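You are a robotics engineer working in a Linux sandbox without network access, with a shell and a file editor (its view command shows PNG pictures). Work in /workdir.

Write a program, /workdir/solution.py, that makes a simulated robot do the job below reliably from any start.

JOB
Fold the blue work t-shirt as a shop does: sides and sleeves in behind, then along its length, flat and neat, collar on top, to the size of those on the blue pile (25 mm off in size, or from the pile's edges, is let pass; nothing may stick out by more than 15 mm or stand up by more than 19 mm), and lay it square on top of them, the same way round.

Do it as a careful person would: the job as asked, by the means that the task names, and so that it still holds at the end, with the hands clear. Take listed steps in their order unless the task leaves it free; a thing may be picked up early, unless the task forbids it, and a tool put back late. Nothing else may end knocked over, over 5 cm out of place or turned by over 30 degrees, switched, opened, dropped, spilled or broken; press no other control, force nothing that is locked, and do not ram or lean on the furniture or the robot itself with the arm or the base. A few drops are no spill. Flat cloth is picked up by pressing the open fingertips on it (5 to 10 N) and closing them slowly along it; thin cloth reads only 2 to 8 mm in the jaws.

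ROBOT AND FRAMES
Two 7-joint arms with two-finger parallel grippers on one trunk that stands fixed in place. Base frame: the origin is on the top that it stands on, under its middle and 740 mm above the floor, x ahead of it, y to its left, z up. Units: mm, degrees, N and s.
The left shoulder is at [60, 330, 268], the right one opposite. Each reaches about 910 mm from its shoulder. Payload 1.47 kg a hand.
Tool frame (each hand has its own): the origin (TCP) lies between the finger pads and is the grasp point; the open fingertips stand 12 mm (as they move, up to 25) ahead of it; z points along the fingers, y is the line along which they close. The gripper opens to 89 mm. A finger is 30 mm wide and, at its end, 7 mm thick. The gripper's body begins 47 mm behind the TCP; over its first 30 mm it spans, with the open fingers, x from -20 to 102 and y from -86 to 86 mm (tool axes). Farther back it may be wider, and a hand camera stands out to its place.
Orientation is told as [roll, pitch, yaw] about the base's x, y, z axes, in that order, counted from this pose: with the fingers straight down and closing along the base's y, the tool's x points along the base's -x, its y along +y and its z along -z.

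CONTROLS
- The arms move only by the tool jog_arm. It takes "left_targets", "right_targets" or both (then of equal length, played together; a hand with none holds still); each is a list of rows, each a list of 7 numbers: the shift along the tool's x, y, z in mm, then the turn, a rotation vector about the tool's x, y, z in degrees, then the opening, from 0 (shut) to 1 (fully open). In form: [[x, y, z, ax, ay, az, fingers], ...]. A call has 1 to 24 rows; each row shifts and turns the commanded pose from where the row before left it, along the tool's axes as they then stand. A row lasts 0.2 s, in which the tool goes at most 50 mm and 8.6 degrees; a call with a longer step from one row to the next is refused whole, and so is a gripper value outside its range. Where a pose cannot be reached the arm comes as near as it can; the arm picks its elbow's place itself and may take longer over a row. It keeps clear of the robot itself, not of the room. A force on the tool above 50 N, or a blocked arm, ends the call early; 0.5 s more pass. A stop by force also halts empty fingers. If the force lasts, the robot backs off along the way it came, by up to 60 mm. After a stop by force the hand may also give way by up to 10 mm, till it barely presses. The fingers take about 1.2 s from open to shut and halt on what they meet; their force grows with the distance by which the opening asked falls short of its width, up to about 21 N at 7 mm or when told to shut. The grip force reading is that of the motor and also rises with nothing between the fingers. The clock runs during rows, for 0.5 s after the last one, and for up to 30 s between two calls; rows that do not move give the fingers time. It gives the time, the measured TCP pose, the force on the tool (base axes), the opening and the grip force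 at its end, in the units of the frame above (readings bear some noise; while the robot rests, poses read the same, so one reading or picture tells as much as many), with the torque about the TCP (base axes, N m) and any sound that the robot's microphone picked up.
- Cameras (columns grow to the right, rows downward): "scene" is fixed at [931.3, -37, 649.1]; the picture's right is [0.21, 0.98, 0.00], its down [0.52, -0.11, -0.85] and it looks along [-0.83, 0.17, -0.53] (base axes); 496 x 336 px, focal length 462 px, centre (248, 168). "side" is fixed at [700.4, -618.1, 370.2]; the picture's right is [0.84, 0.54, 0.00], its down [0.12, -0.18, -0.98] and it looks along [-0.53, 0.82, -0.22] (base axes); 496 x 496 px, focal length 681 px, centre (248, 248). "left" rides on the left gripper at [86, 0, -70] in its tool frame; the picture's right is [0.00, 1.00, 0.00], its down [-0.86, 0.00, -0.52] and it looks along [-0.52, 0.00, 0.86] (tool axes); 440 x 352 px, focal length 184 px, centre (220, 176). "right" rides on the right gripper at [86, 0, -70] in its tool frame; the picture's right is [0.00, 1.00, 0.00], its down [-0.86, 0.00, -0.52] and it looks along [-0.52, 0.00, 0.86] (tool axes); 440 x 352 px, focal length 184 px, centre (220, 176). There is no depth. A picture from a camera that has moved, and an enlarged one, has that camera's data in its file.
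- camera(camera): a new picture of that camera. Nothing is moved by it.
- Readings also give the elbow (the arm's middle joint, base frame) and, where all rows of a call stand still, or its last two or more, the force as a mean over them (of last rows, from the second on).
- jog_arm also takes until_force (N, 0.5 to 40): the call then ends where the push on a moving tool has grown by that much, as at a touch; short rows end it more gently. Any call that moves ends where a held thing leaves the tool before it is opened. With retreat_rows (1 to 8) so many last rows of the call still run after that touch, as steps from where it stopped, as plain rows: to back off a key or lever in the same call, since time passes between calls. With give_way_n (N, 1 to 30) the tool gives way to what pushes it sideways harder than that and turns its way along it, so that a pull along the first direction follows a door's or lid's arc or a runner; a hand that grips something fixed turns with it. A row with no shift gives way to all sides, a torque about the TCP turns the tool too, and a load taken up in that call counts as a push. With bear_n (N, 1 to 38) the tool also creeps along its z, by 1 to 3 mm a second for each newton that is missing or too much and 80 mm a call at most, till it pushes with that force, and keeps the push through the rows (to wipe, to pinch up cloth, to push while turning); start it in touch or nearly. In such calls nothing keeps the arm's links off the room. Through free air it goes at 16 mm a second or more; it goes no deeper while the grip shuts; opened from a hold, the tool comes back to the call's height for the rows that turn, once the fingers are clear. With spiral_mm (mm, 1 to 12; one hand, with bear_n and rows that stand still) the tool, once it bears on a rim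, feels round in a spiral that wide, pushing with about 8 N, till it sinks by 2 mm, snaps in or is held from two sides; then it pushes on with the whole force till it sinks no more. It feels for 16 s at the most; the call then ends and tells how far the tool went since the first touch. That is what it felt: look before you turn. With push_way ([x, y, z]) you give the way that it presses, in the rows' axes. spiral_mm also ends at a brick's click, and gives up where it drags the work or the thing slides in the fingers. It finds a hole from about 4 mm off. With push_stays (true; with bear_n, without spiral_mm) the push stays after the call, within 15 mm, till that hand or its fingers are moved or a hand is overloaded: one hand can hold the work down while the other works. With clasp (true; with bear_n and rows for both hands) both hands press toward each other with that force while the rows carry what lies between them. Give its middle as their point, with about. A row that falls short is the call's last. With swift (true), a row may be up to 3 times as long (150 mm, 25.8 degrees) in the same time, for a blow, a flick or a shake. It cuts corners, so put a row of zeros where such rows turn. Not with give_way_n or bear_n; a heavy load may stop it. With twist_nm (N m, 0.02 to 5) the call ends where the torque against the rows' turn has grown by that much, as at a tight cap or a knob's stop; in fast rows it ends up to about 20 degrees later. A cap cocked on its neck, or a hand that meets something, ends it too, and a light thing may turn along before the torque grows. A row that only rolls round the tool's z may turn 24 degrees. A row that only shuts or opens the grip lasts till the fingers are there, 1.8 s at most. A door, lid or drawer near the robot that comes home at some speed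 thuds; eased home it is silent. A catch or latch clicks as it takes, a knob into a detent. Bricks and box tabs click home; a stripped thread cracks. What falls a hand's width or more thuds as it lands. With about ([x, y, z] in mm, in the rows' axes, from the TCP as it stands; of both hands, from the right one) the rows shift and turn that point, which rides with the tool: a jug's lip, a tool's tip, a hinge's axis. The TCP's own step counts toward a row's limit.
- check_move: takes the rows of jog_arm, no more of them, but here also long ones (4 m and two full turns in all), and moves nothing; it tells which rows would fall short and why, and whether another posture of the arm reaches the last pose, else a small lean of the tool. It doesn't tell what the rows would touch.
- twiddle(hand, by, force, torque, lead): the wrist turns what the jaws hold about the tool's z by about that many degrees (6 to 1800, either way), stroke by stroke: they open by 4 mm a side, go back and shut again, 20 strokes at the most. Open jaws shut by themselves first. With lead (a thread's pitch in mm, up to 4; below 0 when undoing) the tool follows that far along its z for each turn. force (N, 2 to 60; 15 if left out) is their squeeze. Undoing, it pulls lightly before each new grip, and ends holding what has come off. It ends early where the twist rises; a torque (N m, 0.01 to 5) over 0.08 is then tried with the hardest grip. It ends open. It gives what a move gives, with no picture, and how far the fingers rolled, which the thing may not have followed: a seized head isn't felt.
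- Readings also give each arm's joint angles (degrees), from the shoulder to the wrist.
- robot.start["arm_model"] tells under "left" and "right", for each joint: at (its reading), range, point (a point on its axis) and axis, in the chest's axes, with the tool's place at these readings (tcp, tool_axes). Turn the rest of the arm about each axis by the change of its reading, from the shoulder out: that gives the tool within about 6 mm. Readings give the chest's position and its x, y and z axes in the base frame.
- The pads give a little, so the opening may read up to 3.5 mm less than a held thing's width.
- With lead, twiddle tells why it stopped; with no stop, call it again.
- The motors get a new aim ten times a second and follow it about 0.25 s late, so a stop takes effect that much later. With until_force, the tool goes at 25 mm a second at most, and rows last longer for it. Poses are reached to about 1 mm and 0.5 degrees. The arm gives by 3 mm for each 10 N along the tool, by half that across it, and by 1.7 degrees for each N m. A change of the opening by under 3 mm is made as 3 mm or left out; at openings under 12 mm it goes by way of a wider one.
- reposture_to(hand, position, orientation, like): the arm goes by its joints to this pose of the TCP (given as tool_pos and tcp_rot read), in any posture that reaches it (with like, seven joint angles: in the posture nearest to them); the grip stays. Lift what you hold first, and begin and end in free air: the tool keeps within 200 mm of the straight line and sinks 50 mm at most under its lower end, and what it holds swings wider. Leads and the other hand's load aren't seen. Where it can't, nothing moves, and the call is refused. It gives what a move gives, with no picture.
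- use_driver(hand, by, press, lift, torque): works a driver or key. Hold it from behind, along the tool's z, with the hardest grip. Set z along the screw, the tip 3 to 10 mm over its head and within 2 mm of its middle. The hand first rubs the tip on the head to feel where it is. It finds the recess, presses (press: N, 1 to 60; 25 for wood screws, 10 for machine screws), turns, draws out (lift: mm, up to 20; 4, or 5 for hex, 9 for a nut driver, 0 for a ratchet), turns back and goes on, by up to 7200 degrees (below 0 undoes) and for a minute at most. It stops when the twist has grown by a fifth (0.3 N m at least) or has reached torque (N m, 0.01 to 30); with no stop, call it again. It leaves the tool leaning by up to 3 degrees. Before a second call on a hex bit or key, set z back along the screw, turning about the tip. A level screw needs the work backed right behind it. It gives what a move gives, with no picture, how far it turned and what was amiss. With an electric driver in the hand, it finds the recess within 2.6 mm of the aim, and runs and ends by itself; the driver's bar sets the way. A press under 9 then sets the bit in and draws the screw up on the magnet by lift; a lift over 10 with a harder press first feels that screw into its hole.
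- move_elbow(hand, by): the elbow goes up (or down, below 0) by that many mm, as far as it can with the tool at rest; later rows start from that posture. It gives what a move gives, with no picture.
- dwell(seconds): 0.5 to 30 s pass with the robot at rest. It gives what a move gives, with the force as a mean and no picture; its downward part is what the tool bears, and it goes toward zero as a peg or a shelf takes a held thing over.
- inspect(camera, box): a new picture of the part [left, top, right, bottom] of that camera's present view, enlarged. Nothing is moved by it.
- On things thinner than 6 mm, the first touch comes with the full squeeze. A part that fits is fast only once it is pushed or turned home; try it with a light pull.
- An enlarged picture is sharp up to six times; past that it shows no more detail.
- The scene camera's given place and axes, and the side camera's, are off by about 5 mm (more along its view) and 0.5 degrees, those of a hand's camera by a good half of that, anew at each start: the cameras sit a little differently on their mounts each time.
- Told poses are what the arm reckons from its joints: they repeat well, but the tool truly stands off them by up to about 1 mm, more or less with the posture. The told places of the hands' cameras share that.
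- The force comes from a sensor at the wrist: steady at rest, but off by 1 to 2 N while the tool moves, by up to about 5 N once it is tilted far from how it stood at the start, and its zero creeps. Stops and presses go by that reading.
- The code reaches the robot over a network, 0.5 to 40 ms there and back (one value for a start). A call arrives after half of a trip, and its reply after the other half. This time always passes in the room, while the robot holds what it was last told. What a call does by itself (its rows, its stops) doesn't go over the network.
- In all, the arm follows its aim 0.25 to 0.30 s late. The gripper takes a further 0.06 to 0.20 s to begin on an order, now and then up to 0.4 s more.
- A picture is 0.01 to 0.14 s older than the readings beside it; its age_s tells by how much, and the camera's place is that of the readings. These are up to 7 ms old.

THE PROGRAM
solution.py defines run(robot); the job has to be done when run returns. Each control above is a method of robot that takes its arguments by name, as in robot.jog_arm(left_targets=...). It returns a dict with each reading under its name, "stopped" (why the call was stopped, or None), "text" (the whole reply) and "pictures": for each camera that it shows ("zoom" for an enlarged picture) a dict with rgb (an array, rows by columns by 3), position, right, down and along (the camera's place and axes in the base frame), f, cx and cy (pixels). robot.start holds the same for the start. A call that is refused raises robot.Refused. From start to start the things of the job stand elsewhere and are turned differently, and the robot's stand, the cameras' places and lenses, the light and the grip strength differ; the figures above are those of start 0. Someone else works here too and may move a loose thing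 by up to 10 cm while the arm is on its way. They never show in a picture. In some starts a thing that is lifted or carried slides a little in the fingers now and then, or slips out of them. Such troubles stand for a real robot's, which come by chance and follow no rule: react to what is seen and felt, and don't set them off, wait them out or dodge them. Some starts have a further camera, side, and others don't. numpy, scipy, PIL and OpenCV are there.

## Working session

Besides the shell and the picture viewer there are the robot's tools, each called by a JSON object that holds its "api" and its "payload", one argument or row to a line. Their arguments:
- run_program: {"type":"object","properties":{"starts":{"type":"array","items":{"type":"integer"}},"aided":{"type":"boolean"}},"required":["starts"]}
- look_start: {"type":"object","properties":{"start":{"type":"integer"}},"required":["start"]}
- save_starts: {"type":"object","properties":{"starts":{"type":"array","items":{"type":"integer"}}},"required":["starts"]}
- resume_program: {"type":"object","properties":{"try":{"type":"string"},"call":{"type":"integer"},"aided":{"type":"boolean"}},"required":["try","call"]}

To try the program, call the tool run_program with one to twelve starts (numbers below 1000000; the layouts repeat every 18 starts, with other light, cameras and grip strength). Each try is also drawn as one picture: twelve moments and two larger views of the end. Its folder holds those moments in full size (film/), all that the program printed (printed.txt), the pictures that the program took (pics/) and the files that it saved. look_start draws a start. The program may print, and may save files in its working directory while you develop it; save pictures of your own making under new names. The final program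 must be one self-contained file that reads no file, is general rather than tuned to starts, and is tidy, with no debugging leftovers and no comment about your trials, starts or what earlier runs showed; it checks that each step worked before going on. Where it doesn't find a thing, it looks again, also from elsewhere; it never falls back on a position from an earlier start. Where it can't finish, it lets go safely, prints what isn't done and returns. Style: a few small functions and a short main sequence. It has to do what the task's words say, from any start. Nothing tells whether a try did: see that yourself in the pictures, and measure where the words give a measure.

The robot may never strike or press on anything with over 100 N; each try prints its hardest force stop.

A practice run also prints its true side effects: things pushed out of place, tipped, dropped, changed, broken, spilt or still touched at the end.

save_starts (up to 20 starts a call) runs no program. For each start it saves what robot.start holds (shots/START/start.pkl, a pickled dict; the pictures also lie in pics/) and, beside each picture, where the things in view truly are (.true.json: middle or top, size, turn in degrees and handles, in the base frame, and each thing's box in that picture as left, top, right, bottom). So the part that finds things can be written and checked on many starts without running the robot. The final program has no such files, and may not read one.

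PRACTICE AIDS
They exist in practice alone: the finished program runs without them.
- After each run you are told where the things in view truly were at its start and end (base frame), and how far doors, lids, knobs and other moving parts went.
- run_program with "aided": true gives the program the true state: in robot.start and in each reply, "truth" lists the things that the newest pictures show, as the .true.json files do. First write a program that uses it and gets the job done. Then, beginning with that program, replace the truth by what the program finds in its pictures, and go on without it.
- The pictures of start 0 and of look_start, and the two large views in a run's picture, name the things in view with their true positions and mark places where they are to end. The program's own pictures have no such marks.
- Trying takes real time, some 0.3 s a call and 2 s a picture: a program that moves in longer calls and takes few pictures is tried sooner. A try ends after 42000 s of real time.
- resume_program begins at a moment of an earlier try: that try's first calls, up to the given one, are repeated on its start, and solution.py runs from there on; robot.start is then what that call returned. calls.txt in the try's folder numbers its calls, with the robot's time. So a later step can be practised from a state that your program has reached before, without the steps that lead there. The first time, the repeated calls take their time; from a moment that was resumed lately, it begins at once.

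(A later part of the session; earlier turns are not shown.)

View /workdir/dev/o1.png

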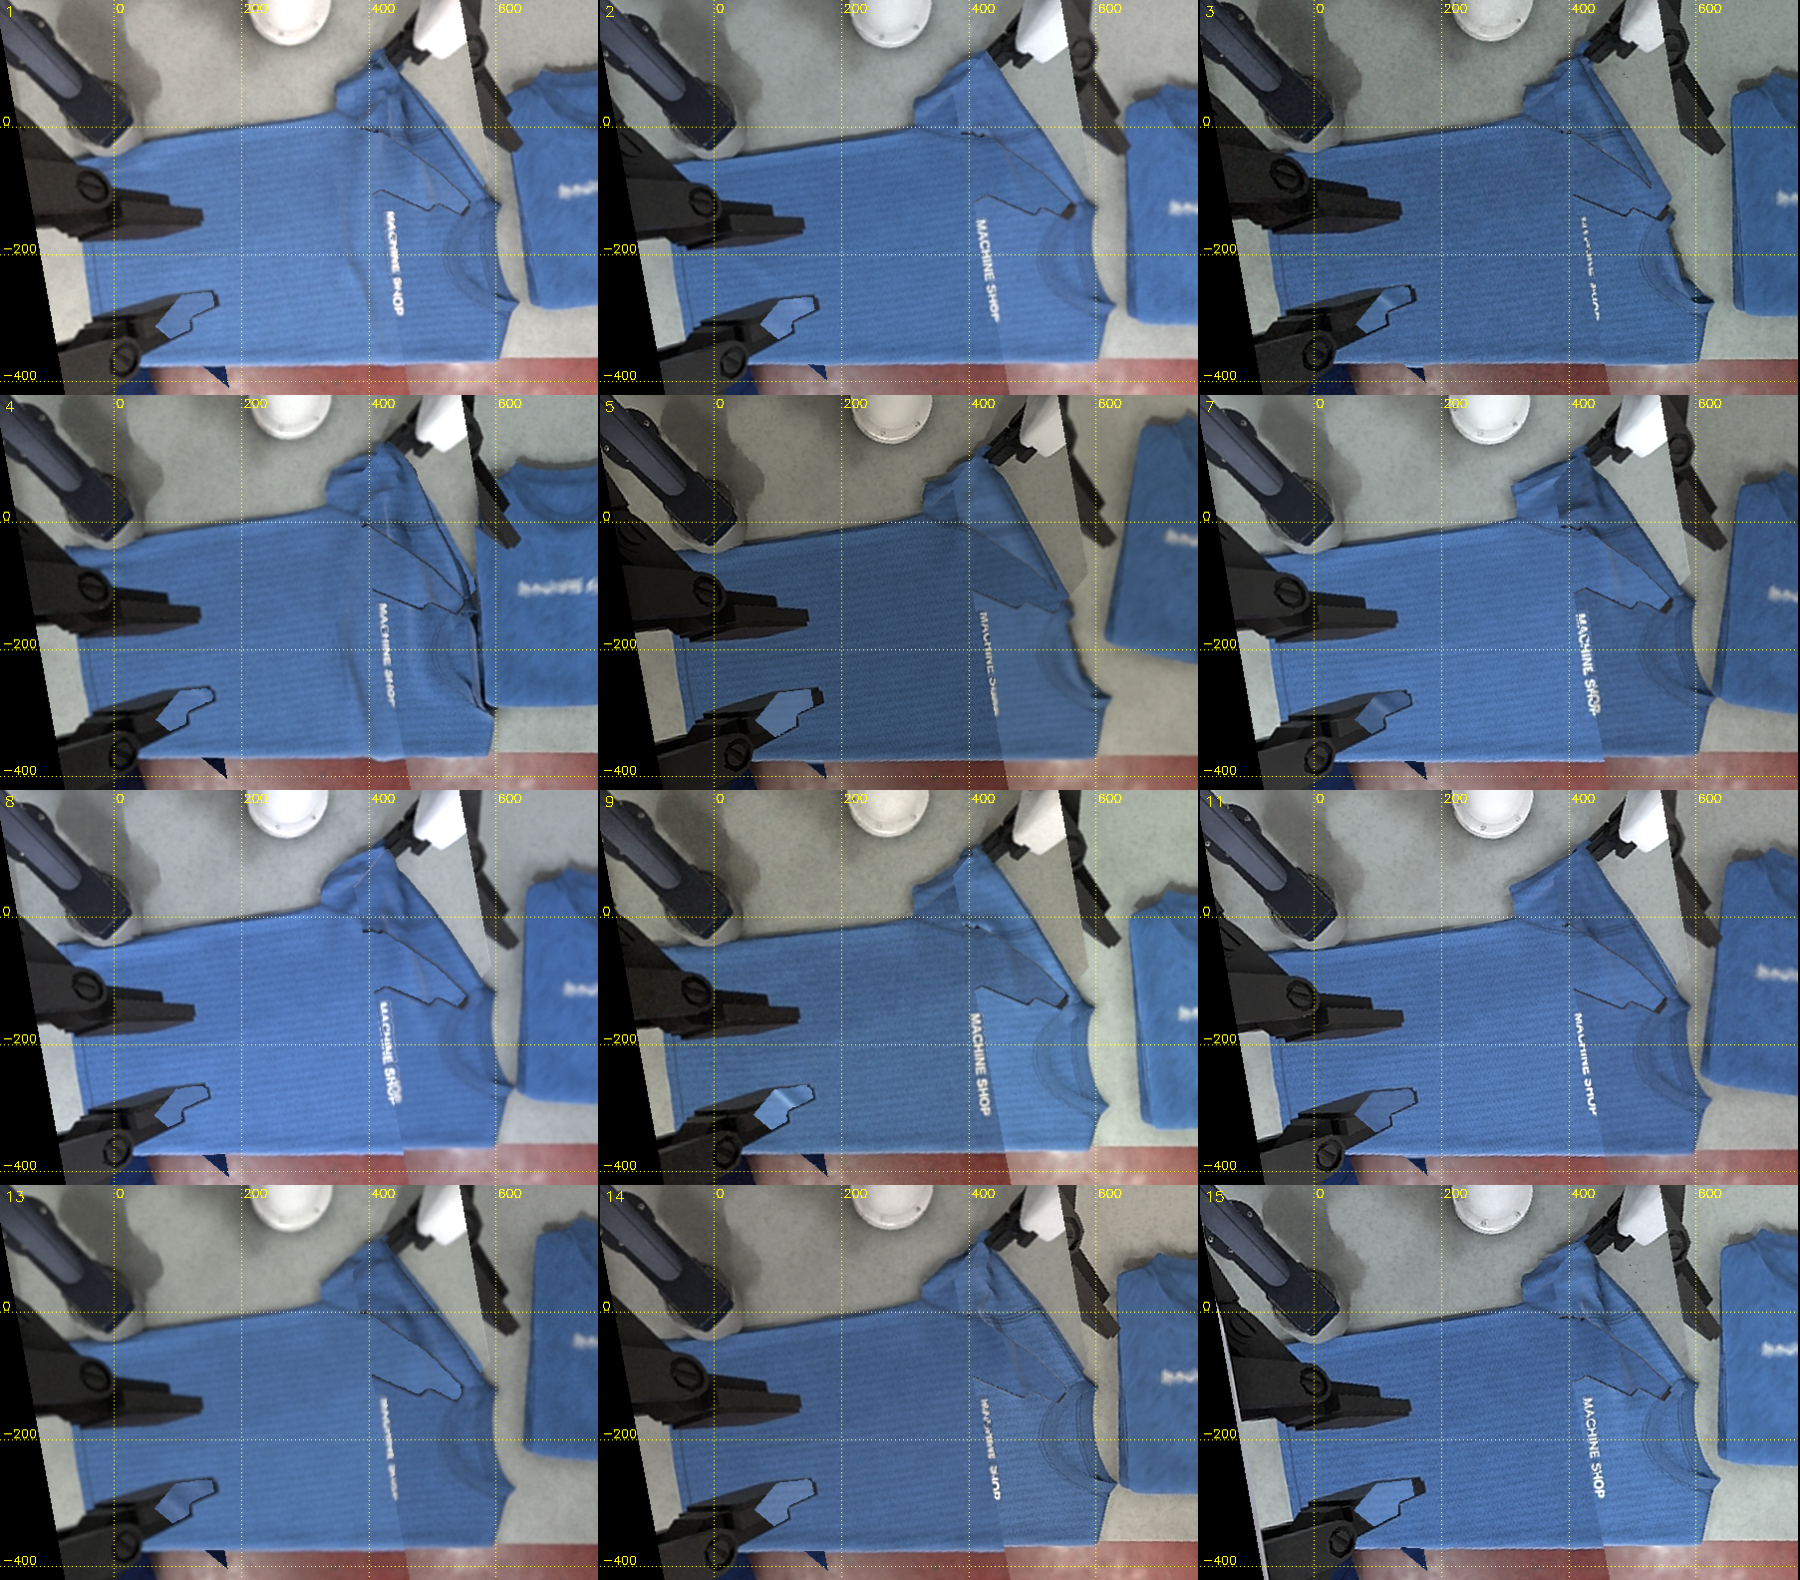

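View /workdir/dev/o2.png

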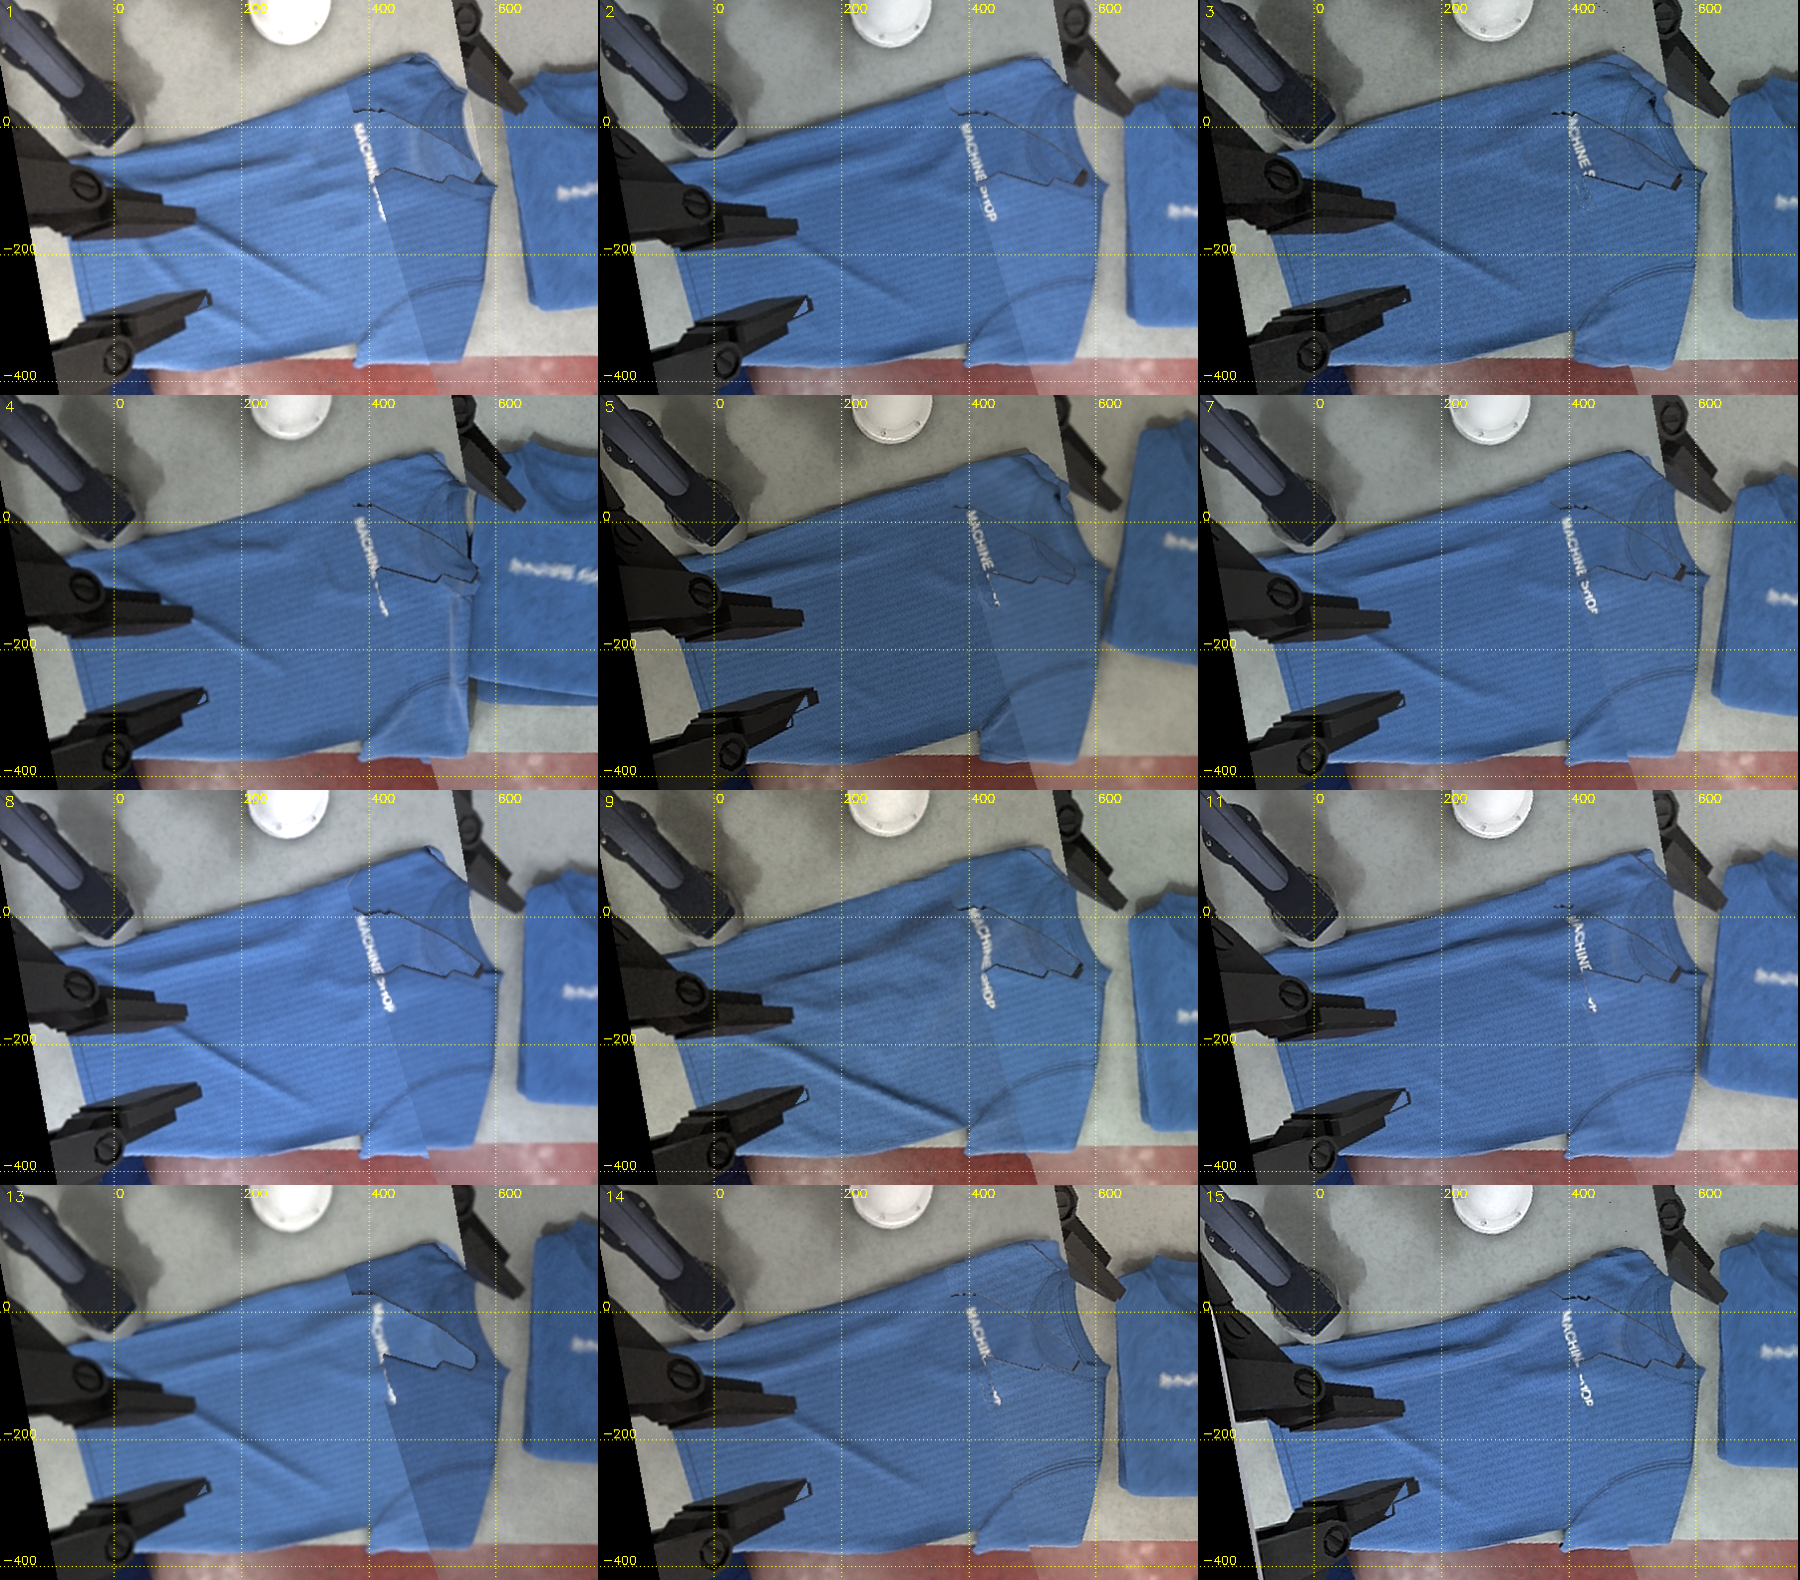

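View /workdir/dev/o.png

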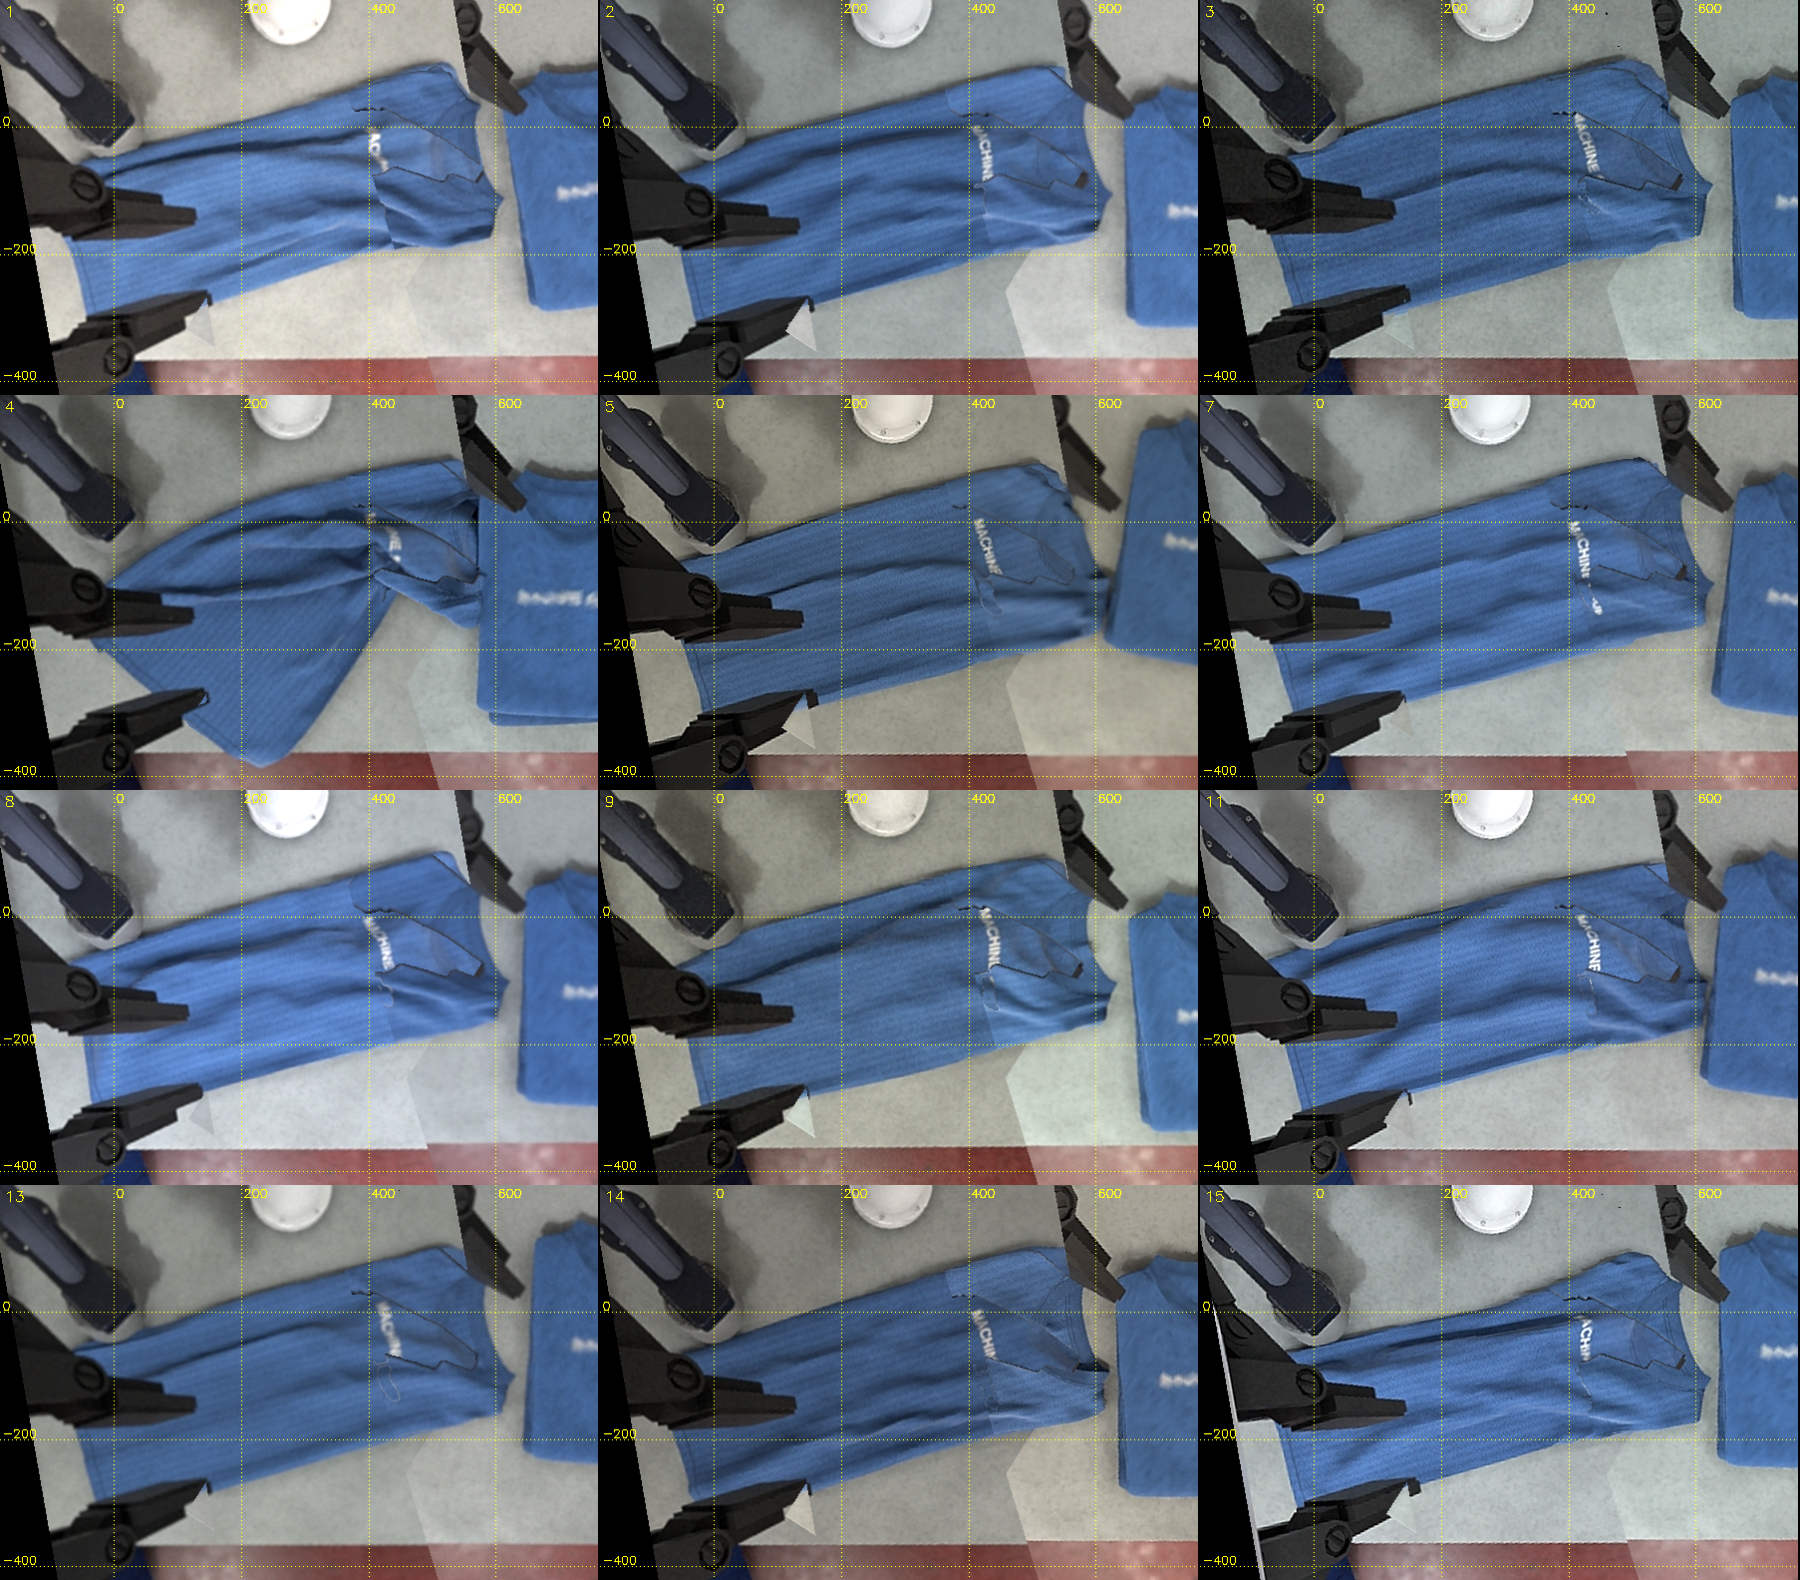

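```bash
cd /workdir; ls; ls dev dev/src runs; cat dev/src/core.py; cat dev/mk.sh
```

```text
dev
pics
runs
shots
solution.py
start0
dev:
e1.py
fake.py
fitctl.py
keys.py
lib.py
m_left.png
m_right.png
m_scene.png
mk.sh
mont.py
o.png
o1.png
o2.png
src
t1.py
v.py

dev/src:
core.py
exp1.py
probe.py
var.py

runs:
002_start2
003_start2
004_start2
005_start2
005_start7
005_start8
005_start9
006_start9
007_start0
007_start1
007_start13
007_start2
007_start3
007_start7
007_start8
007_start9
008_start9
009_start13
010_start13
010_start2
010_start5
010_start6
010_start9
011_start1
011_start11
011_start13
011_start14
011_start15
011_start2
011_start3
011_start4
011_start5
011_start7
011_start8
011_start9
"""Folds the blue t-shirt as a shop does and lays it on the blue pile.

All places are in bench coordinates: u along the bench, v toward the wall, z up from its top.
"""
import cv2
import numpy as np
from scipy import ndimage
from scipy.spatial.transform import Rotation

HANDS = ('left', 'right')
BENCH = Rotation.from_euler('z', 45, degrees=True).as_matrix()   # the bench's axes in the base frame
DOWN = np.diag([-1., 1., -1.])
BASE = {'left': np.array([276., 191.]), 'right': np.array([-191., -276.])}
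TIP = 25          # how far the shut fingertips stand ahead of the TCP
JAWS = 0.4        # opening for a pinch


class Trouble(Exception):
    """A step did not work."""


# ---------------------------------------------------------------- geometry

def unit(degrees):
    return np.array([np.cos(np.radians(degrees)), np.sin(np.radians(degrees))])


def heading(way):
    return np.degrees(np.arctan2(way[1], way[0]))


def wrap(degrees):
    return (degrees + 180) % 360 - 180


def facing(yaw, lean=(0, 0)):
    """Tool axes: fingers down with the camera toward yaw, then leant by so many degrees toward u and v."""
    tilt = Rotation.from_rotvec([lean[1], -lean[0], 0], degrees=True)
    return (tilt * Rotation.from_euler('z', yaw + 180, degrees=True)).as_matrix() @ DOWN


def tips_at(place, height, axes, opening=0.):
    """The pose that has the fingertips at a place and height."""
    return np.array([*place, height], float) - TIP * axes[:, 2], axes, opening


# ---------------------------------------------------------------- the arms

class Chain:
    """One arm's kinematics."""

    def __init__(self, start, hand):
        model, chest = start['arm_model'][hand], np.array(start['chest position'])
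        self.at = np.array(model['at'])
        self.points = (model['point'] + chest) @ BENCH
        self.axes = np.array(model['axis']) @ BENCH
        self.tcp = (model['tcp'] + chest) @ BENCH
        self.tool = BENCH.T @ np.array(model['tool_axes']).T

    def forward(self, angles):
        """The tool's position and axes, and each joint's point and axis."""
        turn, shift, points, axes = np.eye(3), np.zeros(3), [], []
        for point, axis, angle in zip(self.points, self.axes, np.radians(angles - self.at)):
            points.append(turn @ point + shift)
            axes.append(turn @ axis)
            turn = turn @ cv2.Rodrigues(axis * angle)[0]
            shift = points[-1] - turn @ point
        return turn @ self.tcp + shift, turn @ self.tool, np.array(points), np.array(axes)

    def solve(self, position, tool, angles):
        """Joint angles for a pose, with the third joint left as given."""
        angles, free = np.array(angles, float), np.arange(7) != 2
        for _ in range(80):
            at, turn, points, axes = self.forward(angles)
            error = np.r_[(position - at) / 250, cv2.Rodrigues(tool @ turn.T)[0].ravel()]
            jacobian = np.vstack([np.cross(axes, at - points).T / 250, axes.T]) * free
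            change = np.degrees(jacobian.T @ np.linalg.solve(jacobian @ jacobian.T + 0.002 * np.eye(6), error))
            angles += change / max(1, np.abs(change).max() / 15)
            if np.abs(change).max() < 0.05:
                break
        return angles


class Arms:
    """The robot's controls in bench coordinates. A pose is (position, axes, opening); None keeps a part."""

    def __init__(self, robot):
        self.robot = robot
        self.state = robot.start
        self.opening = {hand: 1. for hand in HANDS}
        self.chain = {hand: Chain(robot.start, hand) for hand in HANDS}

    def call(self, control, **arguments):
        reply = getattr(self.robot, control)(**arguments)
        if 'left_tool_pos' in reply:
            self.state = reply
        return reply

    def pose(self, hand):
        turn = Rotation.from_euler('xyz', self.state[hand + '_tcp_rot'], degrees=True).as_matrix()
        return BENCH.T @ self.state[hand + '_tool_pos'], BENCH.T @ turn @ DOWN, self.opening[hand]

    def tips(self, hand):
        position, axes, _ = self.pose(hand)
        return position + TIP * axes[:, 2]

    def width(self, hand):
        return self.state[hand + '_gripper_width']

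    def rows(self, rows, **options):
        """Plays rows for one hand or both; tells why they were stopped, if they were."""
        for first in range(0, len(next(iter(rows.values()))), 24):
            part = {hand: np.array(r[first:first + 24], float).tolist() for hand, r in rows.items()}
            reply = self.call('jog_arm', **{hand + '_targets': r for hand, r in part.items()}, **options)
            self.opening.update({hand: r[-1][6] for hand, r in part.items()})
            if reply['stopped']:
                return reply['stopped']
        return None

    def move(self, step=48, **ways):
        """Takes the hands through their lists of poses together, in straight lines."""
        now = {hand: self.pose(hand) for hand in ways}
        rows = {hand: [] for hand in ways}
        for goals in zip(*ways.values()):
            legs, count = {}, 1
            for hand, goal in zip(ways, goals):
                goal = [old if new is None else new for old, new in zip(now[hand], goal)]
                turn = Rotation.from_matrix(now[hand][1].T @ goal[1]).as_rotvec(degrees=True)
                legs[hand] = now[hand], goal[0] - now[hand][0], turn, goal[2]
                count = max(count, np.linalg.norm(legs[hand][1]) / step, np.linalg.norm(turn) / 8.4)
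                now[hand] = goal
            count = int(np.ceil(count))
            for hand, ((_, axes, opening), shift, turn, final) in legs.items():
                for k in range(count):
                    axes_k = axes @ Rotation.from_rotvec(turn * k / count, degrees=True).as_matrix()
                    rows[hand].append([*(axes_k.T @ shift / count), *(turn / count),
                                       np.interp(k + 1, [0, count], [opening, final])])
        return self.rows(rows)

    def reposture(self, hand, pose, swivel=0):
        """Goes to a pose by the joints, ending with the elbow up and the wrist unwound."""
        position, axes = pose[:2]
        bearing = heading(position[:2] - BASE[hand])
        side = -1 if hand == 'left' else 1
        roll = wrap(bearing - heading(axes[:, 1]) - 90)
        like = self.chain[hand].solve(position, axes, [side * (bearing + 45) - swivel, 0, swivel, 110, 0, 60, side * roll])
        self.call('reposture_to', hand=hand, position=(BENCH @ position).tolist(), like=like.tolist(),
                  orientation=Rotation.from_matrix(BENCH @ axes @ DOWN).as_euler('xyz', degrees=True).tolist())

    def raise_elbow(self, hand):
        self.call('move_elbow', hand=hand, by=400)

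    def picture(self, camera):
        picture = dict(self.call('camera', camera=camera)['pictures'][camera])
        for key in ('position', 'right', 'down', 'along'):
            picture[key] = BENCH.T @ picture[key]
        return picture
#!/bin/bash
cd /workdir/dev; cat "$@" > ../solution.py; python3 -m py_compile ../solution.py && wc -l ../solution.py; rm -rf ../__pycache__
```

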